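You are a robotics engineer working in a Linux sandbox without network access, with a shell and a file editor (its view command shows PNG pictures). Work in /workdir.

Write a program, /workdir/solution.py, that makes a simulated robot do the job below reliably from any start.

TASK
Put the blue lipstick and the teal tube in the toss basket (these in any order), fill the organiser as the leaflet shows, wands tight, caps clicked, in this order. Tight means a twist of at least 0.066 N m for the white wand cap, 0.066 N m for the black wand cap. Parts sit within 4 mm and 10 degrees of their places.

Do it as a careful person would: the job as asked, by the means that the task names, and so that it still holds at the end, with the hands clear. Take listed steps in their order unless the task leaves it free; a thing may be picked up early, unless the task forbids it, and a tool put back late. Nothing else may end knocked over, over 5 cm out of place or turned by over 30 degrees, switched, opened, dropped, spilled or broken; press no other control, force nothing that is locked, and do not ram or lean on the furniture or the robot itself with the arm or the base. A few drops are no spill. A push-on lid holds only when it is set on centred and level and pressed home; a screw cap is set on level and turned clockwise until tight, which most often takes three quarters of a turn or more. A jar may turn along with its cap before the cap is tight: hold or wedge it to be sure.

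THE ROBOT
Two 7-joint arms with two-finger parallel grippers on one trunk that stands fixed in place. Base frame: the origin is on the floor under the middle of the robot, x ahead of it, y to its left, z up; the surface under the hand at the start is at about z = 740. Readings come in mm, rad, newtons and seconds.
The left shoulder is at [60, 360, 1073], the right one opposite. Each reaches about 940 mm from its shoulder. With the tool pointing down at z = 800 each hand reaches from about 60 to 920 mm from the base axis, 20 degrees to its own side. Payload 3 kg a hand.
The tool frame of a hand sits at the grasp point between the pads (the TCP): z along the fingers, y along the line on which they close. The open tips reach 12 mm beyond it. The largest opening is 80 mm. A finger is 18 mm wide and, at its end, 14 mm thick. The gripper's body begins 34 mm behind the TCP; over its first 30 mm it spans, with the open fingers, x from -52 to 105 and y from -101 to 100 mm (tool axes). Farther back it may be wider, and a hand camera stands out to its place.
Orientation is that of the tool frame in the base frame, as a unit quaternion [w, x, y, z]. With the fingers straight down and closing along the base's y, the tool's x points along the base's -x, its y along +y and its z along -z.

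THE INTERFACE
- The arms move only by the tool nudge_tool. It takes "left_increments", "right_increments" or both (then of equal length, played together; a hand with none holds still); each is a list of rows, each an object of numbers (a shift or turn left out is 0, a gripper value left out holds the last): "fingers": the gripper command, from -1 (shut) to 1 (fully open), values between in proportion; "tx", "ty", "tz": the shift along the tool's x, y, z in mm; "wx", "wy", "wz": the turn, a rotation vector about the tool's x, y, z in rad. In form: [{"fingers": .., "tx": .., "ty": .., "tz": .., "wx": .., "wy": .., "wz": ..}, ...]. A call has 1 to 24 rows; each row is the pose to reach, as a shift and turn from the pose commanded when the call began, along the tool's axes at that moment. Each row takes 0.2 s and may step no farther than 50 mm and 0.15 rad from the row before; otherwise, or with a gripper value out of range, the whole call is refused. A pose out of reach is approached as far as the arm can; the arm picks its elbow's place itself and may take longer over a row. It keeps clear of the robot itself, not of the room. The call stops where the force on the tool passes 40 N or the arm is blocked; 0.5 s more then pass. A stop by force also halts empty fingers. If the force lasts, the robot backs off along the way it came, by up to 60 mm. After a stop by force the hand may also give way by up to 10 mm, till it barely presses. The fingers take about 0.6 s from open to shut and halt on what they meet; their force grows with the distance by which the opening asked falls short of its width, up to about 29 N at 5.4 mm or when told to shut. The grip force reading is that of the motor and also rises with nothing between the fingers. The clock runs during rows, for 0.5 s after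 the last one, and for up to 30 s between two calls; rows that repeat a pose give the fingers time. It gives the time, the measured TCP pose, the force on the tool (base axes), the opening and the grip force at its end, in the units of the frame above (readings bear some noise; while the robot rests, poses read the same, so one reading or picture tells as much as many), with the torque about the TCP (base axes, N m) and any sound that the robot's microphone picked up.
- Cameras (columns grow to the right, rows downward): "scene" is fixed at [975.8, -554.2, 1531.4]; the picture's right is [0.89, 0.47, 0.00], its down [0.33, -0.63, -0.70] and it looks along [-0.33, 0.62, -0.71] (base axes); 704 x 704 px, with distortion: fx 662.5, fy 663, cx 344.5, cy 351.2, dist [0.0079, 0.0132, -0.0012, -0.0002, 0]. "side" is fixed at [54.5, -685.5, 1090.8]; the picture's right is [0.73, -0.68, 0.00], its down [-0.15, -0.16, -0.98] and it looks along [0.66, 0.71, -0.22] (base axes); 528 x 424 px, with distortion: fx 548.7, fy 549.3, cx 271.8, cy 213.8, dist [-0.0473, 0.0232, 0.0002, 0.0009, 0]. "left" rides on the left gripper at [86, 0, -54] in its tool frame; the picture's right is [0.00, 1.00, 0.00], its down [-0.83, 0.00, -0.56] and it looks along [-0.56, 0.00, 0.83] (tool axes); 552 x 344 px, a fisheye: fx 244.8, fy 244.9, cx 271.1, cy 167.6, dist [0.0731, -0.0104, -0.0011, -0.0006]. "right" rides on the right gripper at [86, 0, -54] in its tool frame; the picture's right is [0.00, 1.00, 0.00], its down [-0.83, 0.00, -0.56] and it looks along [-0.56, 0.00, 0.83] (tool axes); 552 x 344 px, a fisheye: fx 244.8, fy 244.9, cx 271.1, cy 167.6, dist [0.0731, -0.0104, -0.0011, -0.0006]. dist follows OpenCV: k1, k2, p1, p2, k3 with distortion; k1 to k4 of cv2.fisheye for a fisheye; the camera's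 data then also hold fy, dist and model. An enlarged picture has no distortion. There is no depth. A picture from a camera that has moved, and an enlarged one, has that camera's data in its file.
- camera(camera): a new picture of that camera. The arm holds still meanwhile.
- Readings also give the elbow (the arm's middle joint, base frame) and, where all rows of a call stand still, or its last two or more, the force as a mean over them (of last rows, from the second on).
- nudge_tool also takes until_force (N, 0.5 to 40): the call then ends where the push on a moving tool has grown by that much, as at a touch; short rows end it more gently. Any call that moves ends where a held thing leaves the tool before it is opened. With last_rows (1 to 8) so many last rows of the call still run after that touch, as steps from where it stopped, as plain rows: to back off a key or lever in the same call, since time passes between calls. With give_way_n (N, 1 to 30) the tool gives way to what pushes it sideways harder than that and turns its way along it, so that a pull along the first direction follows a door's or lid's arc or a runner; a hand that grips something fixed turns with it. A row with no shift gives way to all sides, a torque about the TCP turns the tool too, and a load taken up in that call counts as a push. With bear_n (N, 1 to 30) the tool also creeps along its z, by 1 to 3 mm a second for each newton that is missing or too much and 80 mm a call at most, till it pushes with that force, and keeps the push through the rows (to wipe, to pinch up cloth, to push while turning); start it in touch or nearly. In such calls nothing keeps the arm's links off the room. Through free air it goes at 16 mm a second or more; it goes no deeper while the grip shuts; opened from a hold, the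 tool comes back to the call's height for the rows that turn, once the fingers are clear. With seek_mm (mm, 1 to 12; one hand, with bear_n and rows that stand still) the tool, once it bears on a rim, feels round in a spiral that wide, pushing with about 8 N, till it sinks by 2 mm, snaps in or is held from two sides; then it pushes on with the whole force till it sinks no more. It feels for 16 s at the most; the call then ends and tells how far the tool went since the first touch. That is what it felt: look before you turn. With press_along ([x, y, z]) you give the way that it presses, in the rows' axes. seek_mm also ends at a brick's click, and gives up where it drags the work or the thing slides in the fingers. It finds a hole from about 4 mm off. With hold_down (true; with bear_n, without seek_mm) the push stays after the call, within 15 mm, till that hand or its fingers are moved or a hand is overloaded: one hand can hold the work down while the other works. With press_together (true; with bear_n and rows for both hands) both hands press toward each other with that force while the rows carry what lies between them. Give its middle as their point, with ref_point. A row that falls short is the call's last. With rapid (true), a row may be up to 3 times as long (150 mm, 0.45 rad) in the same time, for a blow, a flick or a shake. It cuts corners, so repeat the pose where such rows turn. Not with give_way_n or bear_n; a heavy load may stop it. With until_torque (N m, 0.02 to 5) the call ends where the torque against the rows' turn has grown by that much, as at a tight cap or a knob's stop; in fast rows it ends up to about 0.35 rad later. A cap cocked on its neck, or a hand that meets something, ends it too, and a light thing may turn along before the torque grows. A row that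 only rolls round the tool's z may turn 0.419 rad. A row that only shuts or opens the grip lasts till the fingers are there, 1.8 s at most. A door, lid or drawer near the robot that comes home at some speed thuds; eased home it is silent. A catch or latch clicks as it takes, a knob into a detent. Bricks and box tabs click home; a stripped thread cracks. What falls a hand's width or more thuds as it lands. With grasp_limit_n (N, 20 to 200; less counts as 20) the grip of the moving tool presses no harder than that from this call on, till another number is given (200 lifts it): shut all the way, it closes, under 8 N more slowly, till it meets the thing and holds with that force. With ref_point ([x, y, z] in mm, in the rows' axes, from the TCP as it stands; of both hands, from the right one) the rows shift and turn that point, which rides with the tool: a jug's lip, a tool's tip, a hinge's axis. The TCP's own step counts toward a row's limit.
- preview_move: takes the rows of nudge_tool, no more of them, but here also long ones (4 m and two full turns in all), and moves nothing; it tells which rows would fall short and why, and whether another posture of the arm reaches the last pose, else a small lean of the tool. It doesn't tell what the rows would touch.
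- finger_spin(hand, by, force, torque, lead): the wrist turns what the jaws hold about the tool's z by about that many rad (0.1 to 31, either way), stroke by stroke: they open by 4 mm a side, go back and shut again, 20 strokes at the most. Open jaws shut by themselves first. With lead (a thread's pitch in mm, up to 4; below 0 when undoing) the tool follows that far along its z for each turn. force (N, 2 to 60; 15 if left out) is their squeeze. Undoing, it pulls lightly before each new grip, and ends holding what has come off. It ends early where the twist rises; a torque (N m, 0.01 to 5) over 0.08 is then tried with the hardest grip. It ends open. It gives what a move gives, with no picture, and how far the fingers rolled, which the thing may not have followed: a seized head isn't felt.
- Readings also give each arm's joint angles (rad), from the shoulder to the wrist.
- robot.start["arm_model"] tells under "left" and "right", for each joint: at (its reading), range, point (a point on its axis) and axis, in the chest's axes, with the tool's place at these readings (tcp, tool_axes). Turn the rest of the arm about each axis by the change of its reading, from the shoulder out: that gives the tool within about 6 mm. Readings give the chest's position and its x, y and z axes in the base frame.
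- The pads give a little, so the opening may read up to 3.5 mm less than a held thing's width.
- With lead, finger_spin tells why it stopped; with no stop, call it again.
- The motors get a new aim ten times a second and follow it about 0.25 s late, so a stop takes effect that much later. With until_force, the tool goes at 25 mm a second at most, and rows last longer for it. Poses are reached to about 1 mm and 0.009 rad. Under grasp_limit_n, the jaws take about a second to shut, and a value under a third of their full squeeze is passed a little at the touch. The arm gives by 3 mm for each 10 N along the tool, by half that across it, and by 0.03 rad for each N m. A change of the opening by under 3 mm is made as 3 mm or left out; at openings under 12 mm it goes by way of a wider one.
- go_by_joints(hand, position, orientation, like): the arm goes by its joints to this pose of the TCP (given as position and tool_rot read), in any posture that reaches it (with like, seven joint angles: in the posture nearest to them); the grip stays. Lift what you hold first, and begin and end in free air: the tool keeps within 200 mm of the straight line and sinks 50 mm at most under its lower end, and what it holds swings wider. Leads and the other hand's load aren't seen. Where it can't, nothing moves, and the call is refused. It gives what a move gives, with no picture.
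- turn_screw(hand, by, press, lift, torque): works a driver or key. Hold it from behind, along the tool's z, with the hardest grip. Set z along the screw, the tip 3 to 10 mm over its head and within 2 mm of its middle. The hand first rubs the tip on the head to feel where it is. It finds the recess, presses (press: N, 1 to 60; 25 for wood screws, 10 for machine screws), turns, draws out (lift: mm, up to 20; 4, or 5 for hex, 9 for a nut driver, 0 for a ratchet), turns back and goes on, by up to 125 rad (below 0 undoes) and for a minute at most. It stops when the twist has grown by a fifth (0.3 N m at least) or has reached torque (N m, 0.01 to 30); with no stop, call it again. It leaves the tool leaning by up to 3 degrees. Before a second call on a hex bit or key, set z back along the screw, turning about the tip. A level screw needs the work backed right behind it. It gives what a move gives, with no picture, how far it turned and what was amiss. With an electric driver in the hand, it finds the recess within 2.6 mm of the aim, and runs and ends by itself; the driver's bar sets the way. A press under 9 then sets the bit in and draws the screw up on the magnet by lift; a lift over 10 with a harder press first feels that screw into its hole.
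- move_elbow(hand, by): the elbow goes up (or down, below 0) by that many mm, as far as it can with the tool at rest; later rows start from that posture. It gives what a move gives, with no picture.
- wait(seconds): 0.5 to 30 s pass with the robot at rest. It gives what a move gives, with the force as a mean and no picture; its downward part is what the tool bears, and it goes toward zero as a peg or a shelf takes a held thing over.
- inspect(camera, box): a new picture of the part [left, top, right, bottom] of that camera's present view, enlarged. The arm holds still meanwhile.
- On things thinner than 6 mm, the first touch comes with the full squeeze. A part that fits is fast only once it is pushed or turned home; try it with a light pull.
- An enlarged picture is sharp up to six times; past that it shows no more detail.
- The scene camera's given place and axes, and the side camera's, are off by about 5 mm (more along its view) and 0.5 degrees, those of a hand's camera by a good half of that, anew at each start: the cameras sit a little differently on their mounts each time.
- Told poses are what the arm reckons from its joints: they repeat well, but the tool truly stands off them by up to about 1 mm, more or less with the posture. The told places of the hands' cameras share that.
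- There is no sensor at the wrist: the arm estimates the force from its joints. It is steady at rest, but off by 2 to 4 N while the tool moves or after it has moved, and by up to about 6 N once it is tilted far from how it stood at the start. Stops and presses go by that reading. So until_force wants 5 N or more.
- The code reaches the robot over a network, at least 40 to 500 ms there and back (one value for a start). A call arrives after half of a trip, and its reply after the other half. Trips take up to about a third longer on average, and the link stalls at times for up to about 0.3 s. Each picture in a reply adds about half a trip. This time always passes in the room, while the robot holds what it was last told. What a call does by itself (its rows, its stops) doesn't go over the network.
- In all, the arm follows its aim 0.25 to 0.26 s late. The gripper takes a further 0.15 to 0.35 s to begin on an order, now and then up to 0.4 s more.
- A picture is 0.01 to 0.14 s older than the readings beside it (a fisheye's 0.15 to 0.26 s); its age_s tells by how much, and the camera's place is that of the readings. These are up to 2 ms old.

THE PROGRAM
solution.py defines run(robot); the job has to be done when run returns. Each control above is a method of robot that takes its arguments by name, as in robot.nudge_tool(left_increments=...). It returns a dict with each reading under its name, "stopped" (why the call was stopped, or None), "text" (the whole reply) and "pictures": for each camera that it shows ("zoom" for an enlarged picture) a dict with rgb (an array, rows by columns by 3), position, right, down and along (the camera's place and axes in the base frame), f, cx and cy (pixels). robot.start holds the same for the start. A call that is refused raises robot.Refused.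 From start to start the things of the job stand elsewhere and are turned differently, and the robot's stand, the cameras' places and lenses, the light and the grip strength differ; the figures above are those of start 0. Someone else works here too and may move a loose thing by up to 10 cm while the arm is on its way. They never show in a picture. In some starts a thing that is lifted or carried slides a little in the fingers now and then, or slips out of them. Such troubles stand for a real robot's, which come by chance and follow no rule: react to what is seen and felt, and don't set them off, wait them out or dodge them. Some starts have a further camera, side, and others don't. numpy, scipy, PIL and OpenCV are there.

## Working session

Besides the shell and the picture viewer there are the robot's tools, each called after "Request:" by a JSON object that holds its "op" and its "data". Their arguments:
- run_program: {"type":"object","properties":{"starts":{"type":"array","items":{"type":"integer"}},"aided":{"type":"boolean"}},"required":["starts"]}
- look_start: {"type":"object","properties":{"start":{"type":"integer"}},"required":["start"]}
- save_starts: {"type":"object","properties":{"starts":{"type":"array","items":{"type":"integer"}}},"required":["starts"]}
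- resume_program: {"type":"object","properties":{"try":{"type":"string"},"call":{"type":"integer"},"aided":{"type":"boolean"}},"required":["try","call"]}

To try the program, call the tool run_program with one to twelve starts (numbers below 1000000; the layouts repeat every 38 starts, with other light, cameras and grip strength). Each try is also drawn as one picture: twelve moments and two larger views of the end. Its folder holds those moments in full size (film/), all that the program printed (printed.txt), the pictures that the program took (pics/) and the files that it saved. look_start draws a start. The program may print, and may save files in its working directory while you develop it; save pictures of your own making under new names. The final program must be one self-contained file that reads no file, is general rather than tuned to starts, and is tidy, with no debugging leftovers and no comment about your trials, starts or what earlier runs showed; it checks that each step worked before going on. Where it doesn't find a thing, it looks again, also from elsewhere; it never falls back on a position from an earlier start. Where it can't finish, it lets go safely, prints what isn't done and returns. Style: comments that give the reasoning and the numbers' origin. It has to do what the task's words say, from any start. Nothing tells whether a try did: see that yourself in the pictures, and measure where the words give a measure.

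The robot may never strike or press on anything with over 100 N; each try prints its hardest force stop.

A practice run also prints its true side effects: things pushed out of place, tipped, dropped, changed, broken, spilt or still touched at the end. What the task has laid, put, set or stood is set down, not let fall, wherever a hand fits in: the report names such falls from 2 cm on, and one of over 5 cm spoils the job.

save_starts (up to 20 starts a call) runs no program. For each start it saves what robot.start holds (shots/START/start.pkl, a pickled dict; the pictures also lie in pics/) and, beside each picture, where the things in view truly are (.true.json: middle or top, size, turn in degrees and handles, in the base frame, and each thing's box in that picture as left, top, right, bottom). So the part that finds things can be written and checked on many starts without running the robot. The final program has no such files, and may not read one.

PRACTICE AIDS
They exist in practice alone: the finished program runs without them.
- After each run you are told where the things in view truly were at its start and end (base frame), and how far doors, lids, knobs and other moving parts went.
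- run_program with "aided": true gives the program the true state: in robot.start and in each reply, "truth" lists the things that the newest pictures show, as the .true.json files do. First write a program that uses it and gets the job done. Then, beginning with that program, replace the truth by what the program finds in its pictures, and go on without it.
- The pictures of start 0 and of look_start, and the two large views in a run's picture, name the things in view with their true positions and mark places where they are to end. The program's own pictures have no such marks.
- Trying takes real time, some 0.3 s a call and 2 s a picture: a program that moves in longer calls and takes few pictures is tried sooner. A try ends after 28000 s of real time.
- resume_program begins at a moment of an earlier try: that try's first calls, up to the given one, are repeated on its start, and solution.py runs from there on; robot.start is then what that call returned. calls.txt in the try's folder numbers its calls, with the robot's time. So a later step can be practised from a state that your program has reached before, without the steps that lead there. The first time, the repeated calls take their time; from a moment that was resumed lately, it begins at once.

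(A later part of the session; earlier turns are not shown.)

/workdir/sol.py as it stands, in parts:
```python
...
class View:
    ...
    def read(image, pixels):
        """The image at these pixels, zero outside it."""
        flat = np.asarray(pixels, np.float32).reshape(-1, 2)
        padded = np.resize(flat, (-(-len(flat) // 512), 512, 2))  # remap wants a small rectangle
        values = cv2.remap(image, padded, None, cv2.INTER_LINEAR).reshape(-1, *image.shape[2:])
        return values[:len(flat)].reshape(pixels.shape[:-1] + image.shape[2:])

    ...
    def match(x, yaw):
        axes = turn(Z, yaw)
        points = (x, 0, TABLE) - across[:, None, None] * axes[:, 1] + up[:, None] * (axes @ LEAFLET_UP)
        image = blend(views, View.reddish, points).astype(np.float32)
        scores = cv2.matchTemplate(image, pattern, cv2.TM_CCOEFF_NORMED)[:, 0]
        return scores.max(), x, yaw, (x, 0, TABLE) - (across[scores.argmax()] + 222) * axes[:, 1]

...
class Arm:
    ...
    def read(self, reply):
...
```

Request:
{"op": "run_program", "data": {"starts": [202,203,204,205,206,207]}}

```text
start 202: the program ran to its end; ended at 1476 s after 733 calls; force stops 0; side effects: none; picture: runs/035_start202/film.png
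truly, at the start (base frame, mm): blue lipstick middle [525.0, 503.0, 770.0], turned 72.0 degrees; toss basket top [668.0, -121.0, 742.0], turned 177.0 degrees; teal tube middle [627.0, 352.0, 781.0], turned -100.0 degrees; marble organiser middle [515.0, 178.0, 755.0], turned 61.0 degrees; gold satin lipstick middle [603.0, 399.0, 774.0], turned 40.0 degrees; black satin lipstick middle [675.0, 272.0, 774.0], turned -155.0 degrees; red satin lipstick middle [670.0, 347.0, 774.0], turned 13.0 degrees; green satin lipstick middle [717.0, 132.0, 778.0], turned 124.0 degrees; pink lip cream middle [462.0, 14.0, 773.0], turned -105.0 degrees; orange lip cream middle [529.0, 37.0, 789.0], turned -77.0 degrees; purple lip cream middle [675.0, 123.0, 773.0], turned -119.0 degrees; brown lip cream middle [631.0, 86.0, 789.0], turned -86.0 degrees; gold lipstick cap middle [772.0, 279.0, 762.0], turned 166.0 degrees; black lipstick cap middle [472.0, 401.0, 762.0], turned -71.0 degrees; red lipstick cap middle [697.0, 209.0, 762.0], turned -175.0 degrees; white wand cap middle [704.0, 57.0, 795.0], turned -82.0 degrees
truly, at the end (base frame, mm): blue lipstick middle [693.0, -122.0, 772.0], turned 154.0 degrees; toss basket top [668.0, -121.0, 742.0], turned 177.0 degrees; teal tube middle [644.0, -119.0, 783.0], turned -49.0 degrees; marble organiser middle [515.0, 178.0, 755.0], turned 61.0 degrees; gold satin lipstick middle [504.0, 116.0, 784.0], turned 73.0 degrees; black satin lipstick middle [523.0, 152.0, 784.0], turned -111.0 degrees; red satin lipstick middle [541.0, 186.0, 784.0], turned -85.0 degrees; green satin lipstick middle [561.0, 221.0, 788.0], turned -137.0 degrees; pink lip cream middle [464.0, 138.0, 783.0], turned -119.0 degrees; orange lip cream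 middle [482.0, 174.0, 799.0], turned -119.0 degrees; purple lip cream middle [503.0, 208.0, 783.0], turned -120.0 degrees; brown lip cream middle [521.0, 243.0, 799.0], turned -119.0 degrees; gold lipstick cap middle [504.0, 116.0, 804.0], turned 128.0 degrees; black lipstick cap middle [523.0, 152.0, 804.0], turned -64.0 degrees; red lipstick cap middle [541.0, 186.0, 804.0], turned 161.0 degrees; white wand cap middle [464.0, 138.0, 805.0], turned 61.0 degrees
All is in its place.

start 203: the program ran to its end; ended at 1333 s after 761 calls; force stops 0; side effects: none; picture: runs/035_start203/film.png
truly, at the start (base frame, mm): blue lipstick middle [666.0, 479.0, 770.0], turned 80.0 degrees; toss basket top [690.0, -176.0, 742.0], turned 5.0 degrees; teal tube middle [705.0, 334.0, 781.0], turned -83.0 degrees; marble organiser middle [659.0, 111.0, 755.0], turned 172.0 degrees; gold satin lipstick middle [632.0, -12.0, 774.0], turned -28.0 degrees; black satin lipstick middle [829.0, 333.0, 774.0], turned -69.0 degrees; red satin lipstick middle [514.0, 18.0, 774.0], turned -83.0 degrees; green satin lipstick middle [792.0, 221.0, 778.0], turned 131.0 degrees; pink lip cream middle [575.0, 226.0, 773.0], turned -15.0 degrees; orange lip cream middle [602.0, -59.0, 789.0], turned -78.0 degrees; purple lip cream middle [516.0, 125.0, 773.0], turned -5.0 degrees; brown lip cream middle [592.0, -98.0, 789.0], turned -111.0 degrees; gold lipstick cap middle [488.0, 306.0, 762.0], turned -69.0 degrees; black lipstick cap middle [749.0, 223.0, 762.0], turned 173.0 degrees; red lipstick cap middle [754.0, 329.0, 762.0], turned -129.0 degrees; white wand cap middle [776.0, -20.0, 795.0], turned -88.0 degrees
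truly, at the end (base frame, mm): blue lipstick middle [713.0, -175.0, 772.0], turned -26.0 degrees; toss basket top [690.0, -176.0, 742.0], turned 4.0 degrees; teal tube middle [665.0, -178.0, 783.0], turned -17.0 degrees; marble organiser middle [659.0, 111.0, 755.0], turned 172.0 degrees; gold satin lipstick middle [722.0, 123.0, 784.0], turned 159.0 degrees; black satin lipstick middle [681.0, 129.0, 784.0], turned -111.0 degrees; red satin lipstick middle [642.0, 135.0, 784.0], turned 168.0 degrees; green satin lipstick middle [602.0, 140.0, 788.0], turned 78.0 degrees; pink lip cream middle [715.0, 77.0, 783.0], turned -9.0 degrees; orange lip cream middle [675.0, 83.0, 799.0], turned -98.0 degrees; purple lip cream middle [636.0, 88.0, 783.0], turned -9.0 degrees; brown lip cream middle [596.0, 93.0, 799.0], turned -8.0 degrees; gold lipstick cap middle [722.0, 123.0, 804.0], turned -50.0 degrees; black lipstick cap middle [681.0, 129.0, 804.0], turned 147.0 degrees; red lipstick cap middle [642.0, 135.0, 804.0], turned 142.0 degrees; white wand cap middle [715.0, 77.0, 805.0], turned 170.0 degrees
All is in its place.

start 204: the program ran to its end; ended at 1519 s after 926 calls; force stops 0; side effects: none; picture: runs/035_start204/film.png
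truly, at the start (base frame, mm): blue lipstick middle [523.0, 188.0, 770.0], turned -61.0 degrees; toss basket top [568.0, -236.0, 742.0], turned -15.0 degrees; teal tube middle [689.0, 369.0, 781.0], turned -36.0 degrees; marble organiser middle [633.0, 55.0, 755.0], turned -89.0 degrees; gold satin lipstick middle [810.0, 418.0, 774.0], turned -136.0 degrees; black satin lipstick middle [696.0, 259.0, 774.0], turned -174.0 degrees; red satin lipstick middle [426.0, 81.0, 774.0], turned -152.0 degrees; green satin lipstick middle [632.0, 244.0, 778.0], turned -24.0 degrees; pink lip cream middle [548.0, 39.0, 773.0], turned 98.0 degrees; orange lip cream middle [750.0, -62.0, 789.0], turned -102.0 degrees; purple lip cream middle [788.0, 69.0, 773.0], turned 114.0 degrees; brown lip cream middle [587.0, -66.0, 789.0], turned -83.0 degrees; gold lipstick cap middle [736.0, 72.0, 762.0], turned -50.0 degrees; black lipstick cap middle [527.0, -60.0, 762.0], turned -126.0 degrees; red lipstick cap middle [461.0, 191.0, 762.0], turned -119.0 degrees; white wand cap middle [700.0, -94.0, 795.0], turned -101.0 degrees
truly, at the end (base frame, mm): blue lipstick middle [545.0, -228.0, 772.0], turned 18.0 degrees; toss basket top [568.0, -236.0, 742.0], turned -15.0 degrees; teal tube middle [592.0, -241.0, 783.0], turned -60.0 degrees; marble organiser middle [633.0, 55.0, 755.0], turned -89.0 degrees; gold satin lipstick middle [611.0, 115.0, 784.0], turned -89.0 degrees; black satin lipstick middle [613.0, 76.0, 784.0], turned -47.0 degrees; red satin lipstick middle [613.0, 34.0, 784.0], turned 13.0 degrees; green satin lipstick middle [613.0, -5.0, 788.0], turned 75.0 degrees; pink lip cream middle [659.0, 115.0, 783.0], turned 89.0 degrees; orange lip cream middle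 [658.0, 75.0, 799.0], turned -89.0 degrees; purple lip cream middle [659.0, 35.0, 783.0], turned 179.0 degrees; brown lip cream middle [659.0, -4.0, 799.0], turned -90.0 degrees; gold lipstick cap middle [611.0, 115.0, 804.0], turned -49.0 degrees; black lipstick cap middle [613.0, 76.0, 804.0], turned -78.0 degrees; red lipstick cap middle [613.0, 34.0, 804.0], turned -176.0 degrees; white wand cap middle [659.0, 115.0, 805.0], turned 89.0 degrees
Looking again: the black cap slipped out of the fingers.
All is in its place.

start 205: the program ran to its end; ended at 1367 s after 747 calls; force stops 0; side effects: none; picture: runs/035_start205/film.png
truly, at the start (base frame, mm): blue lipstick middle [759.0, 352.0, 770.0], turned 1.0 degrees; toss basket top [550.0, -234.0, 742.0], turned -24.0 degrees; teal tube middle [693.0, 402.0, 781.0], turned -94.0 degrees; marble organiser middle [682.0, 239.0, 755.0], turned -172.0 degrees; gold satin lipstick middle [649.0, 361.0, 774.0], turned -121.0 degrees; black satin lipstick middle [450.0, 304.0, 774.0], turned -150.0 degrees; red satin lipstick middle [650.0, 95.0, 774.0], turned 170.0 degrees; green satin lipstick middle [784.0, 103.0, 778.0], turned -170.0 degrees; pink lip cream middle [574.0, -43.0, 773.0], turned -132.0 degrees; orange lip cream middle [522.0, -51.0, 789.0], turned -112.0 degrees; purple lip cream middle [486.0, 8.0, 773.0], turned 130.0 degrees; brown lip cream middle [597.0, -96.0, 789.0], turned -110.0 degrees; gold lipstick cap middle [585.0, 356.0, 762.0], turned 122.0 degrees; black lipstick cap middle [785.0, -85.0, 762.0], turned 16.0 degrees; red lipstick cap middle [454.0, 357.0, 762.0], turned 147.0 degrees; white wand cap middle [691.0, -87.0, 795.0], turned -89.0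 degrees
truly, at the end (base frame, mm): blue lipstick middle [528.0, -224.0, 772.0], turned -127.0 degrees; toss basket top [550.0, -234.0, 742.0], turned -24.0 degrees; teal tube middle [572.0, -243.0, 783.0], turned -62.0 degrees; marble organiser middle [682.0, 239.0, 755.0], turned -172.0 degrees; gold satin lipstick middle [739.0, 268.0, 784.0], turned -26.0 degrees; black satin lipstick middle [699.0, 262.0, 784.0], turned -114.0 degrees; red satin lipstick middle [659.0, 255.0, 784.0], turned 71.0 degrees; green satin lipstick middle [620.0, 251.0, 788.0], turned 135.0 degrees; pink lip cream middle [745.0, 221.0, 783.0], turned -84.0 degrees; orange lip cream middle [706.0, 215.0, 799.0], turned -172.0 degrees; purple lip cream middle [666.0, 211.0, 783.0], turned -83.0 degrees; brown lip cream middle [627.0, 207.0, 799.0], turned -81.0 degrees; gold lipstick cap middle [739.0, 268.0, 804.0], turned 129.0 degrees; black lipstick cap middle [699.0, 262.0, 804.0], turned 169.0 degrees; red lipstick cap middle [659.0, 255.0, 804.0], turned 70.0 degrees; white wand cap middle [745.0, 221.0, 805.0], turned -174.0 degrees
All is in its place.

start 206: the program ran to its end; ended at 1409 s after 815 calls; force stops 0; side effects: none; picture: runs/035_start206/film.png
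truly, at the start (base frame, mm): blue lipstick middle [627.0, 224.0, 770.0], turned 137.0 degrees; toss basket top [688.0, -185.0, 742.0], turned 176.0 degrees; teal tube middle [731.0, 429.0, 781.0], turned -42.0 degrees; marble organiser middle [806.0, 154.0, 755.0], turned 180.0 degrees; gold satin lipstick middle [653.0, 297.0, 774.0], turned 80.0 degrees; black satin lipstick middle [780.0, 244.0, 774.0], turned 94.0 degrees; red satin lipstick middle [647.0, 125.0, 774.0], turned -29.0 degrees; green satin lipstick middle [836.0, 310.0, 778.0], turned 0.0 degrees; pink lip cream middle [892.0, 67.0, 773.0], turned 169.0 degrees; orange lip cream middle [619.0, -22.0, 789.0], turned -87.0 degrees; purple lip cream middle [591.0, 105.0, 773.0], turned -40.0 degrees; brown lip cream middle [792.0, 33.0, 789.0], turned -94.0 degrees; gold lipstick cap middle [839.0, 357.0, 762.0], turned 33.0 degrees; black lipstick cap middle [681.0, 225.0, 762.0], turned 81.0 degrees; red lipstick cap middle [821.0, 438.0, 762.0], turned -100.0 degrees; white wand cap middle [850.0, -52.0, 795.0], turned -85.0 degrees
truly, at the end (base frame, mm): blue lipstick middle [711.0, -183.0, 772.0], turned -135.0 degrees; toss basket top [688.0, -185.0, 742.0], turned 176.0 degrees; teal tube middle [664.0, -181.0, 783.0], turned -47.0 degrees; marble organiser middle [767.0, 157.0, 755.0], turned -177.0 degrees; gold satin lipstick middle [827.0, 179.0, 784.0], turned 104.0 degrees; black satin lipstick middle [785.0, 178.0, 784.0], turned 107.0 degrees; red satin lipstick middle [745.0, 176.0, 784.0], turned -134.0 degrees; green satin lipstick middle [706.0, 174.0, 788.0], turned -78.0 degrees; pink lip cream middle [828.0, 134.0, 783.0], turned 92.0 degrees; orange lip cream middle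 [789.0, 132.0, 799.0], turned 3.0 degrees; purple lip cream middle [748.0, 130.0, 783.0], turned 92.0 degrees; brown lip cream middle [709.0, 127.0, 799.0], turned -87.0 degrees; gold lipstick cap middle [827.0, 179.0, 804.0], turned -73.0 degrees; black lipstick cap middle [785.0, 178.0, 804.0], turned 75.0 degrees; red lipstick cap middle [745.0, 176.0, 804.0], turned -149.0 degrees; white wand cap middle [828.0, 134.0, 805.0], turned 1.0 degrees
All is in its place.

start 207: the program ran to its end; ended at 1453 s after 804 calls; force stops 0; side effects: none; picture: runs/035_start207/film.png
truly, at the start (base frame, mm): blue lipstick middle [667.0, 316.0, 770.0], turned 16.0 degrees; toss basket top [472.0, -133.0, 742.0], turned -134.0 degrees; teal tube middle [771.0, 361.0, 781.0], turned -88.0 degrees; marble organiser middle [602.0, 91.0, 755.0], turned -91.0 degrees; gold satin lipstick middle [702.0, 446.0, 774.0], turned -154.0 degrees; black satin lipstick middle [726.0, 164.0, 774.0], turned -149.0 degrees; red satin lipstick middle [729.0, 254.0, 774.0], turned 135.0 degrees; green satin lipstick middle [584.0, 222.0, 778.0], turned -84.0 degrees; pink lip cream middle [480.0, -3.0, 773.0], turned 25.0 degrees; orange lip cream middle [591.0, -76.0, 789.0], turned -98.0 degrees; purple lip cream middle [724.0, 16.0, 773.0], turned -45.0 degrees; brown lip cream middle [674.0, -78.0, 789.0], turned -118.0 degrees; gold lipstick cap middle [581.0, 284.0, 762.0], turned 90.0 degrees; black lipstick cap middle [774.0, 13.0, 762.0], turned 7.0 degrees; red lipstick cap middle [699.0, 68.0, 762.0], turned -7.0 degrees; white wand cap middle [692.0, -133.0, 795.0], turned -86.0 degrees
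truly, at the end (base frame, mm): blue lipstick middle [489.0, -115.0, 772.0], turned 98.0 degrees; toss basket top [472.0, -133.0, 742.0], turned -134.0 degrees; teal tube middle [454.0, -151.0, 783.0], turned -92.0 degrees; marble organiser middle [603.0, 91.0, 755.0], turned -91.0 degrees; gold satin lipstick middle [583.0, 151.0, 784.0], turned 67.0 degrees; black satin lipstick middle [582.0, 112.0, 784.0], turned -24.0 degrees; red satin lipstick middle [582.0, 71.0, 784.0], turned -125.0 degrees; green satin lipstick middle [582.0, 30.0, 788.0], turned 34.0 degrees; pink lip cream middle [629.0, 150.0, 783.0], turned -6.0 degrees; orange lip cream middle [629.0, 110.0, 799.0], turned -90.0 degrees; purple lip cream middle [629.0, 70.0, 783.0], turned 14.0 degrees; brown lip cream middle [628.0, 31.0, 799.0], turned -90.0 degrees; gold lipstick cap middle [583.0, 151.0, 804.0], turned -162.0 degrees; black lipstick cap middle [582.0, 112.0, 804.0], turned -6.0 degrees; red lipstick cap middle [582.0, 71.0, 804.0], turned 173.0 degrees; white wand cap middle [629.0, 150.0, 805.0], turned 84.0 degrees
All is in its place.
```

```bash
cd /workdir; head -3 runs/035_start207/calls.txt | cut -c1-400; grep -n "until_torque" runs/035_start207/calls.txt | wc -l; grep -n "until_torque" runs/035_start207/calls.txt | tail -8 | cut -c1-600; ls runs/035_start207/; awk 'NR%6==0' mon.txt | tail -14
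```

```text
1 1.2 s wait
2 2.5 s nudge_tool
3 3.4 s nudge_tool
0
calls.txt
film
film.png
pics
printed.txt
solution.py
22:38:29 648 3336 | 349 15 15 13 4 4 3 3  | 0.03
22:40:29 362 3622 | 14 13 4 3 3 3 2 1  | 0.00
22:42:30 619 3365 | 108 107 105 105 19 15 14 14  | 0.16
22:44:30 1491 2493 | 244 244 243 239 225 224 20 15  | 3.42
22:46:30 1576 2408 | 246 245 245 245 243 240 20 15  | 2.53
22:48:30 1569 2415 | 246 245 245 245 243 240 21 15  | 0.64
22:50:31 1562 2422 | 246 245 245 245 243 240 21 15  | 0.60
22:52:31 1564 2420 | 246 245 245 245 243 240 21 15  | 0.17
22:54:31 1569 2414 | 246 245 245 245 243 240 21 15  | 0.19
22:56:31 1569 2415 | 246 245 245 245 243 240 21 15  | 0.20
22:58:31 1567 2416 | 246 245 245 245 243 240 20 15  | 0.61
23:00:31 1564 2420 | 246 245 245 245 243 240 21 15  | 1.11
23:02:32 1419 2564 | 293 246 245 245 240 21 15 15  | 0.74
23:04:32 637 3346 | 277 17 15 15 15 15 4 4  | 0.25
```

```bash
cd /workdir; cat src/z_dev.py | cut -c1-330; grep -n -E "stroke|tight|wand" runs/032_start128/log.txt | cut -c1-200 | head -40; tail -30 runs/032_start128/log.txt | cut -c1-300
```

```text
# ============================================================ development tail (not in the final program)
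import pickle,time,traceback,os,random
EXTRA=[]
np.set_printoptions(precision=1,suppress=True,linewidth=200)
def log(*a): print(*a,file=open('log.txt','a'))
TN={'gold cap':'gold lipstick cap','black cap':'black lipstick cap','red cap':'red lipstick cap','gold lipstick':'gold satin lipstick','black lipstick':'black satin lipstick','red lipstick':'red satin lipstick','green lipstick':'green satin lipstick','organiser':'marble organiser','basket':'toss basket'}
class Spy:
    def __init__(s,r): s.r=r; s.start=r.start; s.Refused=r.Refused; s.n=0; s.T={t['name']:t for t in r.start.get('truth',[])}; s.clock=0; s.hook=None; s.inh=None; s.drop=None; s.drops=[]; s.rnd=random.Random(int(r.start['left_position'][0]*1000+r.start['pictures']['left']['rgb'].sum()))
    def __getattr__(s,k):
        def call(**a):
            if s.hook: s.hook()
            r=None
            if k=='nudge_tool' and s.drop:
                key=[x for x in a if 'incr' in x][0]; rows=a[key]; arm=s.job.arms[key[0]=='r']
                if arm.held and 'fingers' not in rows[0] and not s.job.seat and arm.load().foot[2]>755:
                    at=[i for i in range(5,len(rows)-5) if not a.get('until_force') and s.rnd.random()<s.drop(arm.held.name)][:1]
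                    if at:
                        i=at[0]; rows=[dict(x) for x in (rows+rows[-1:]*3)[:min(24,i+4)]]; rows[max(0,i-1)]['fingers']=(arm.gap+6)/40-1
                        s.r.nudge_tool(**{key:rows}); r=s.r.nudge_tool(**{key:[{'fingers':-1},{},{}]}); r['stopped']='the held thing left the tool'; s.drops.append(arm.held.name)
                        log('  DROP #%d'%s.n,arm.held.name,'row',i,'of',len(a[key]),'from foot',arm.load().foot,'to hand',r[arm.hand+'_position'])
            r=r or getattr(s.r,k)(**a); s.n+=1; s.clock=r.get('clock',s.clock)
            ex=[l for l in r['text'].split('\n') if l.startswith(('heard','stopped')) or 'short' in l]
            if k=='nudge_tool':
                h='left' if 'left_increments' in a else 'right'; rows=a[h+'_increments']; o={x:y for x,y in a.items() if 'incr' not in x}
                log('      #%d %s %d rows'%(s.n,h[0],len(rows)),o or '','f=%.2f'%rows[0]['fingers'] if 'fingers' in rows[0] else '',r[h+'_position'],'y%.0f'%(bearing(Rotation.from_quat(np.roll(r[h+'_tool_rot'],-1)).as_matrix()[:,1])-90),'F',r[h+'_ft_force'],'M',r[h+'_moment'][2],'gap',r[h+'_finger_gap'],'J %.1f %.1f %.1f %.1f e%
            elif k=='go_by_joints': log('  unwind #%d'%s.n,a['hand'],r[a['hand']+'_joint angles'],ex)
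            elif ex: log('      #%d'%s.n,k,ex)
            for t in r.get('truth',[]):
                o=s.T.get(t['name']); c=lambda t:np.array(t.get('centre') or t['top'])
                if o and (np.linalg.norm(c(o)-c(t))>3 or abs(o.get('tilt',0)-t.get('tilt',0))>3) and not any(a.held and TN.get(a.held.name,a.held.name)==t['name'] for a in s.job.arms):
                    log('   !! #%d moved'%s.n,t['name'],c(o),'->',c(t),'tilt',t.get('tilt'),'yaw',t['yaw'])
                s.T[t['name']]=t
                for A in s.job.arms:
                    if A.held and TN.get(A.held.name,A.held.name)==t['name'] and A.hand+'_position' in r:
                        R=Rotation.from_quat(np.roll(r[A.hand+'_tool_rot'],-1)).as_matrix(); p=(c(t)-r[A.hand+'_position'])@R
                        if s.inh and s.inh[0]==t['name'] and np.linalg.norm(p-s.inh[1])>2:
                            log('   ~~ #%d slid'%s.n,t['name'],(p-s.inh[1])@A.held.axes,'tilt',t.get('tilt'),'expected %.0f'%np.degrees(np.arccos(np.clip((R@A.held.axes)[2,2],-1,1))),'foot z %.0f'%(r[A.hand+'_position']+R@A.held.foot)[2],'held %.0fs'%(s.clock-s.inh[2])); s.inh=t['name'],p,s.inh[2]
                        elif not s.inh or s.inh[0]!=t['name']: s.inh=t['name'],p,s.clock
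            if not any(A.held for A in s.job.arms): s.inh=None
            return r
        return call
    def vs(s,b):
        t=s.T.get(TN.get(b.name,b.name))
        if not t: return ''
        c=np.array(t.get('centre') or t['top']); m=b.point(b.height/2*Z) if 'centre' in t else b.foot
        s.err=np.abs(m-c).max()
        return 'err %s dyaw %.0f ttilt %s'%(m-c,wrap(b.yaw-t['yaw'],b.kind.period or 1e-9),t.get('tilt'))
_run=run
def run(robot):
    spy=Spy(robot); kept=[]
    def keep(tag,view,bodies,others):
        p=dict(view.picture); p['rgb']=cv2.imencode('.jpg',p['rgb'],[1,97])[1]
        kept.append(dict(tag=tag,n=spy.n,pic=p,tool=view.tool,white=view.white,eye=view.eye,axes=view.axes,bodies=[(b.name,b.foot,b.axes) for b in bodies],others=[(b.name,b.foot,b.axes) for b in others],T=dict(spy.T)))
    def wrap_(cls,name,before=None,after=None):
        f=getattr(cls,name); static=isinstance(cls.__dict__[name],staticmethod)
        def g(*a,**k):
            if before: before(*a,**k)
            r=f(*a,**k)
            if after: after(r,*a,**k)
            return r
        setattr(cls,name,staticmethod(g) if static else g)
    G=globals(); fe=G['fit_resting']; last=[]
    def fit_edges_(views,body,others,*a,**k):
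        f=fe(views,body,others,*a,**k); last.append((body,f)); return f
    G['fit_resting']=fit_edges_
    fh=G['fit_held']
    def fit_held_(view,load,*a):
        f=fh(view,load,*a); last.append((load,f)); return f
    G['fit_held']=fit_held_
    def tried(name):
        f=getattr(Job,name)
        def g(job,*a,**k):
            last.clear(); view=[x for x in a if isinstance(x,View)][0]
            try: return f(job,*a,**k)
            finally:
                for b,x in last: log('    #%d'%spy.n,name,b.name,'q %.2f'%x.quality,'shift',x.body.foot-b.foot,spy.vs(x.body))
                if last: keep(name,view,[last[0][0]]+[x.body for b,x in last],job.room.others())
        setattr(Job,name,g)
    tried('examine'); tried('examine_load')
    P=lambda p:'%s %s yaw %.0f tilt %.0f cost %.1f'%(p.arm.hand,p.pose.position,p.pose.yaw,p.pose.tilt,p.cost) if p.arm else 'none'
    wrap_(Job,'__init__',lambda j,r:setattr(spy,'job',j))
    wrap_(Job,'bring',lambda j,n:log('== #%d t=%.0f'%(spy.n,spy.clock),n))
    wrap_(Job,'grip',lambda j,n,p,*a,**k:log('  grip',n,P(p)),lambda r,j,n,p,*a,**k:log('  gripped',r,p.arm.gap))
    wrap_(Job,'put',lambda j,arm,g:log('  put to',g.base,g.foot,'lean %d'%g.lean))
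    wrap_(Job,'push',lambda j,n:log('  push',n),lambda r,j,n:log('  pushed',spy.vs(j.things[n])))
    wrap_(Job,'drag_organiser',lambda j:log('  drag',j.things['organiser'].foot),lambda r,j:log('  dragged',j.things['organiser'].foot,spy.vs(j.things['organiser'])))
    wrap_(Room,'renew',lambda room,f:log('  renew',f.body.name,'q %.2f'%f.quality,spy.vs(f.body)))
    wrap_(Job,'lower',after=lambda r,j,arm,goal,off:log('  lower',off,'above %.1f'%r,'tip off',(arm.load().foot-goal.foot)[:2],'yaw %.0f tilt %.0f'%arm.pose[1:],spy.vs(arm.load())))
    wrap_(Job,'stroke',after=lambda r,j,arm,sw:log('  stroke done',r,'yaw %.0f'%arm.pose.yaw,'tip z %.1f'%arm.load().foot[2]))
    ab=G['area_in_basket']; G['area_in_basket']=lambda *a:(lambda r:(log('  basket area',a[1],r),r)[1])(ab(*a))
    def saveviews(r,j):
        if j.surveys>1:
            for v in sum(r,[]): keep('survey%d'%j.surveys,v,[],j.room.others())
    wrap_(Job,'survey',after=saveviews)
    wrap_(Job,'calibrate',after=lambda r,j,arm,o:log('  mount',arm.hand,arm.mount,spy.vs(r)))
    wrap_(Job,'look_around',after=lambda r,j,v:log('  found',j.room.leaflet[0],'missing',[n for n in ORDER if n not in j.things],[(n,j.room.bases.get(n),'lean %.0f'%b.lean,spy.vs(b)) for n,b in j.things.items() if spy.vs(b) and (b.lying or spy.err>4)]))
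    wrap_(Job,'search',lambda j,n,g,*a:log('  search',n,len(g),spy.T.get(TN.get(n,n))),lambda r,j,n,*a:log('  searched',n,j.room.bases.get(n),spy.vs(j.things[n]) if n in j.things else 'NOT FOUND'))
    fa=G['fit_anyhow']
    def fa_(views,name,spot,guesses,others,sheet):
        f=fa(views,name,spot,guesses,others,sheet); log('    #%d anyhow'%spy.n,name,spot,len(guesses),'q %.2f'%f.quality,'lean %.0f'%f.body.lean,f.body.middle,spy.vs(f.body))
        for v in views: keep('anyhow',v,[f.body],others)
        return f
    G['fit_anyhow']=fa_
    wrap_(Trouble,'__init__',lambda t,m:log('  TROUBLE #%d'%spy.n,m)) if '__init__' in Trouble.__dict__ else setattr(Trouble,'__init__',lambda t,m:log('  TROUBLE #%d'%spy.n,m))
    t0=time.time()
    for f in EXTRA: f(spy,keep)
    try: _run(spy)
    except Exception as e: log(traceback.format_exc()); print('EXC',repr(e)[:200])
    j=spy.job; print('done %d/15'%len(j.done),'calls',spy.n,'real %.0f cpu %.0f'%(time.time()-t0,time.process_time())); log('END done',len(j.done),spy.n,spy.clock)
    log('FINAL',[(n,t.get('centre'),t['yaw'],t.get('tilt')) for n,t in spy.T.items()])
    pickle.dump(kept,open('kept.pkl','wb'))
212:== #251 t=448 white wand cap
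215:    #255 examine white wand cap q 0.71 shift [ 1.8 -0.4 -0. ] err [-0.2 -0.2 -0. ] dyaw -0 ttilt 0
216:  grip white wand cap right [699.8 -94.2 832. ] yaw 79 tilt 0 cost 0.5
219:    #259 examine white wand cap q 0.73 shift [-0.  -0.6  0. ] err [-0.2 -0.8  0. ] dyaw 0 ttilt 0
227:    #267 examine_load white wand cap q 0.76 shift [ 0.1  1.4 -0.3] err [ 0.1  0.9 -0.3] dyaw 0 ttilt 0
230:    #270 examine_load white wand cap q 0.77 shift [-0.2  1.1  0.2] err [-0.1  0.5  0.1] dyaw 0 ttilt 1
243:    #282 examine white wand cap q 0.61 shift [-0.2 -0.3 -0. ] err [0.5 0.4 0.7] dyaw 0 ttilt 0
244:  grip white wand cap right [658.5 114.4 849.7] yaw 90 tilt 10 cost 2.7
247:    #286 examine white wand cap q 0.67 shift [-0.2 -0.6 -0. ] err [ 0.3 -0.2  0.7] dyaw -1 ttilt 0
258:  stroke done False yaw -1 tip z 765.4
260:   ~~ #297 slid white wand cap [0.2 2.2 1.4] tilt 0 expected 0 foot z 764 held 12s
262:    #300 examine white wand cap q 0.66 shift [ 0.4  2.5 -0. ] err [0.2 0.5 0.1] dyaw 0 ttilt 0
263:  grip white wand cap right [659.2 115.5 849.1] yaw 90 tilt 0 cost 2.7
266:    #305 examine white wand cap q 0.67 shift [-0.6 -0.4 -0. ] err [-0.4  0.1  0.1] dyaw 1 ttilt 0
277:  stroke done False yaw 1 tip z 764.6
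280:    #320 examine white wand cap q 0.67 shift [-0.6  1.2 -0. ] err [0.7 1.  0.5] dyaw 0 ttilt 0
281:  grip white wand cap right [658.7 116.  848.5] yaw 90 tilt 0 cost 2.7
284:    #324 examine white wand cap q 0.68 shift [-0.4 -0.7 -0. ] err [0.3 0.3 0.5] dyaw 1 ttilt 0
295:  stroke done False yaw 0 tip z 764.0
298:    #339 examine white wand cap q 0.70 shift [ 0.2  1.2 -0. ] err [ 0.7  1.3 -0.1] dyaw 1 ttilt 0
299:  grip white wand cap right [658.7 116.3 847.9] yaw 91 tilt 0 cost 2.8
302:    #343 examine white wand cap q 0.64 shift [-0.5 -1.  -0. ] err [ 0.2  0.3 -0.1] dyaw 1 ttilt 0
313:  stroke done False yaw 1 tip z 763.4
316:    #357 examine white wand cap q 0.68 shift [ 0.2  1.4 -0. ] err [0.5 1.3 0.3] dyaw 0 ttilt 0
317:  grip white wand cap right [658.5 116.3 847.3] yaw 91 tilt 0 cost 2.9
320:    #361 examine white wand cap q 0.66 shift [-0.4 -0.7 -0. ] err [0.1 0.7 0.3] dyaw 0 ttilt 0
331:  stroke done False yaw 1 tip z 763.0
334:    #376 examine white wand cap q 0.72 shift [ 0.9  0.8 -0. ] err [ 0.7  1.3 -0.3] dyaw -0 ttilt 0
335:  grip white wand cap right [658.7 116.3 846.7] yaw 91 tilt 0 cost 3.0
338:    #380 examine white wand cap q 0.74 shift [-0.6 -0.4 -0. ] err [ 0.1  0.9 -0.3] dyaw 0 ttilt 0
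349:  stroke done False yaw 1 tip z 762.4
352:    #395 examine white wand cap q 0.72 shift [-0.2  0.5 -0. ] err [0.5 1.3 0.1] dyaw 0 ttilt 0
353:  grip white wand cap right [658.5 116.3 846.1] yaw 91 tilt 0 cost 3.1
356:    #399 examine white wand cap q 0.73 shift [-0.6 -0.2 -0. ] err [-0.1  1.2  0.1] dyaw 0 ttilt 0
367:  stroke done True yaw 86 tip z 762.1
370:    #413 examine white wand cap q 0.81 shift [-0.6 -0.9 -0. ] err [-0.1  0.7  0.1] dyaw 1 ttilt 0
371:== #413 t=708 black wand cap
373:    #416 examine black wand cap q 0.82 shift [ 0.6  1.5 -0. ] 
374:  grip black wand cap right [ 691.3 -136.7  832. ] yaw 78 tilt 0 cost 0.3
377:    #420 examine black wand cap q 0.77 shift [-0.  -0.1 -0. ] 
  gripped True 19.2
      #1062 l 3 rows   [430.4, -141.0, 802.7] y-86 F [-1.2, -1.4, -1.0] M 0.03 gap 19.2 J 1.3 -0.4 0.4 -0.9 e1272 
  put to red lipstick [613.4  33.5 782. ] lean 0
      #1063 l 12 rows   [612.6, 33.3, 909.2] y-129 F [-1.5, -1.0, -0.3] M 0.09 gap 19.2 J 0.9 -0.4 0.3 -1.9 e1312 
    #1065 examine_load red cap q 0.86 shift [-0.4 -0.5 -0.2] err [-0.1 -0.4 -0.2] dyaw 0 ttilt 0
    #1065 examine red lipstick q 0.80 shift [-0.   0.2  0. ] err [-0.6 -1.4 -0. ] dyaw 0 ttilt 0
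      #1066 l 2 rows   [612.9, 32.9, 871.1] y-130 F [-1.8, -0.9, -0.8] M 0.06 gap 19.2 J 0.9 -0.4 0.3 -1.9 e1295 
    #1069 examine_load red cap q 0.85 shift [ 0.3 -0.3  0.2] err [ 0.2 -1.4 -0.1] dyaw -0 ttilt 1
    #1069 examine red lipstick q 0.86 shift [ 0.  -0.1  0. ] err [-0.6 -1.4 -0. ] dyaw -0 ttilt 0
      #1070 l 2 rows   [612.5, 33.4, 870.1] y-130 F [-1.5, -0.6, -0.5] M 0.08 gap 19.2 J 0.9 -0.4 0.3 -1.9 e1294 
      #1071 l 6 rows {'until_force': 6}  [613.0, 33.2, 862.4] y-130 F [-0.8, -0.4, 0.4] M 0.14 gap 19.2 J 0.9 -0.4 0.3 -1.9 e1291 
      #1072 l 4 rows {'until_force': 6}  [613.2, 32.8, 857.7] y-130 F [-0.8, -0.4, 0.3] M 0.07 gap 19.2 J 0.9 -0.4 0.3 -1.9 e1289 
      #1073 l 3 rows {'until_force': 6}  [613.2, 34.0, 854.2] y-130 F [-1.0, -0.7, 0.7] M 0.0 gap 19.2 J 0.9 -0.4 0.3 -1.9 e1287 
      #1074 l 2 rows {'until_force': 6}  [613.3, 32.6, 851.6] y-130 F [-0.8, -0.3, 0.6] M 0.03 gap 19.2 J 0.9 -0.4 0.3 -1.9 e1287 
      #1075 l 2 rows {'until_force': 6}  [613.3, 33.1, 849.0] y-130 F [-0.8, -0.1, 1.4] M 0.03 gap 19.2 J 0.9 -0.4 0.3 -1.9 e1286 
      #1076 l 2 rows {'until_force': 6}  [612.1, 33.1, 846.9] y-130 F [-0.2, -0.4, 0.9] M 0.17 gap 19.2 J 0.9 -0.4 0.3 -1.9 e1285 
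      #1077 l 2 rows {'until_force': 6}  [612.7, 33.5, 843.7] y-130 F [-1.1, -0.9, 1.3] M 0.31 gap 19.2 J 0.9 -0.4 0.3 -1.9 e1284 
      #1078 l 2 rows {'until_force': 6}  [612.7, 33.4, 841.7] y-130 F [-0.9, -0.7, 1.1] M 0.25 gap 19.2 J 0.9 -0.4 0.3 -1.9 e1283 
      #1079 l 9 rows {'until_force': 6}  [612.9, 33.1, 826.5] y-130 F [-0.6, 0.5, 1.7] M 0.11 gap 19.2 J 0.9 -0.4 0.3 -1.9 e1275 ['stopped in row 8 (left hand): the force on the tool changed by as much']
  lower (0, 0) above 1.3 tip off [ 0.1 -0.3] yaw -130 tilt -0 err [-0.4 -0.7  0.3] dyaw -0 ttilt 0
      #1080 l 10 rows {'until_force': 20}  [613.5, 33.7, 823.4] y-130 F [-1.7, -1.3, 2.4] M 0.04 gap 19.2 J 0.9 -0.4 0.3 -1.9 e1274 ['heard: snap', 'stopped in row 10 (left hand): the force on the tool changed by as muc']
      #1081 l 3 rows  f=-0.37 [612.9, 33.8, 822.5] y-130 F [-1.2, -0.2, 0.4] M 0.05 gap 25.5 J 0.9 -0.4 0.3 -1.9 e1273 
   ~~ #1081 slid red lipstick cap [ 0.3 -1.4  2.2] tilt 0 expected 0 foot z 779 held 27s
      #1082 l 4 rows   [613.1, 34.4, 854.2] y-130 F [-1.2, -0.4, -1.3] M 0.05 gap 25.5 J 0.9 -0.4 0.3 -1.9 e1289 
    #1084 examine red cap q 0.87 shift [-1.   0.1  0. ] err [-0.2 -0.6 -0. ] dyaw -0 ttilt 0
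      #1086 l 3 rows  f=-0.24 [613.1, 34.4, 854.0] y-130 F [-1.3, -0.4, -1.3] M 0.03 gap 30.4 J 0.9 -0.4 0.3 -1.9 e1289 
      #1087 l 9 rows   [613.2, 34.0, 940.0] y-130 F [-0.1, 0.4, 0.0] M 0.07 gap 30.4 J 0.9 -0.5 0.2 -1.9 e1322 
      #1088 l 23 rows   [329.6, 500.6, 1029.3] y0 F [0.0, -0.1, -0.1] M 0.05 gap 30.4 J 0.1 -0.6 -0.5 -0.1 e1326 
END done 15 1088 2026.5
FINAL [('blue lipstick', [545.0, -229.0, 772.0], 18.0, 0), ('toss basket', None, -15.0, None), ('teal tube', [591.0, -240.0, 783.0], -59.0, 0), ('marble organiser', [633.0, 55.0, 755.0], -89.0, 0), ('gold satin lipstick', [611.0, 114.0, 784.0], 162.0, 0), ('black satin lipstick', [612.0, 74.0, 784.0
```

```bash
cd /workdir; cat > t57.py <<'E'
import glob,re,ast,numpy as np
w=lambda a,p=90:(a+p/2)%p-p/2
rows=[]
for f in sorted(glob.glob('runs/0[123]*/log.txt')):
    L=open(f).read().split('\n')
    fin=[l for l in L if l.startswith('FINAL')]
    if not fin: continue
    T={x[0]:x for x in ast.literal_eval(fin[0][6:])}
    if 'marble organiser' not in T: continue
    o=T['marble organiser'][2]
    # per wand: the strokes
    cur=None; st={}
    for i,l in enumerate(L):
        if l.startswith('=='): cur=' '.join(l.split()[3:])
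        m=re.match(r'  grip (white|black) wand cap \w+ \[.*\] yaw (\S+) tilt (\S+)',l)
        if m: y0=float(m[2]); tilt=m[3]; who=m[1]
        m=re.match(r'  stroke done (\w+) yaw (\S+)',l)
        if m: st.setdefault(who,[]).append((m[1]=='True',y0-float(m[2]),tilt,float(m[2]),i))
    for who,b in(('white','pink lip cream'),('black','purple lip cream')):
        if who in st and st[who][-1][0] and b in T:
            s=st[who]; cap=T.get(who+' wand cap')
            rows.append((f[5:-8],who,w(T[b][2]-o),w(s[-1][3]-o),w(cap[2]-T[b][2]) if cap else np.nan,round(sum(x[1] for x in s)),len(s),s[-1][1],s[-1][2],s[-1][4]))
a=np.array([r[2:5] for r in rows],float)
print(len(rows))
for who in('white','black'):
    k=[r[1]==who for r in rows]
    print(who,'bottle',np.percentile(a[k,0],[0,5,25,50,75,95,100]),'hand-bottle',np.percentile(w(a[k,1]-a[k,0]),[0,5,25,50,75,95,100]),'cap-bottle',np.nanpercentile(a[k,2],[0,5,25,50,75,95,100]))
for r in rows:
    if abs(r[2])>4 or abs(w(r[3]-r[2]))>5: print(r)
E
python t57.py 2>/dev/null
```

```text
(no output)
```

```bash
cd /workdir; python t57.py 2>&1 | tail -60
```

```text
Traceback (most recent call last):
  File "/workdir/t57.py", line 18, in <module>
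    if m: st.setdefault(who,[]).append((m[1]=='True',y0-float(m[2]),tilt,float(m[2]),i))
                                                     ^^
NameError: name 'y0' is not defined
```

```bash
cd /workdir; sed -i "s/cur=None; st={}/cur=None; st={}; y0=None/; s/    if m: st.setdefault/    if m and y0 is not None: st.setdefault/" t57.py; python t57.py 2>&1 | tail -60
```

```text
97
white bottle [-4.  -2.6 -2.  -1.  -1.   6.  14. ] hand-bottle [-18.  -11.2  -2.   -1.    0.    0.6   1. ] cap-bottle [-3.  -1.6 -1.   0.   1.   2.   4. ]
black bottle [-5.  -2.  -2.  -1.  -1.   6.2 14. ] hand-bottle [-21.   -10.15  -2.    -1.    -1.     0.     3.  ] cap-bottle [-9.   -7.75 -2.75  3.5   9.75 14.75 16.  ]
('022_start29', 'white', 14.0, -2.0, 4.0, 551, 6, 5.0, '0', 399)
('023_start0', 'white', 14.0, -4.0, 0.0, 550, 7, 6.0, '0', 417)
('023_start16', 'black', -5.0, -6.0, nan, 555, 4, 15.0, '0', 504)
('026_start14', 'black', 9.0, -5.0, nan, 556, 7, 11.0, '0', 642)
('027_start94', 'black', 14.0, -7.0, nan, 540, 4, 3.0, '0', 450)
('028_start99', 'white', 10.0, -6.0, 0.0, 552, 4, 11.0, '0', 415)
('031_start114', 'black', 14.0, -5.0, nan, 550, 7, 6.0, '0', 603)
```

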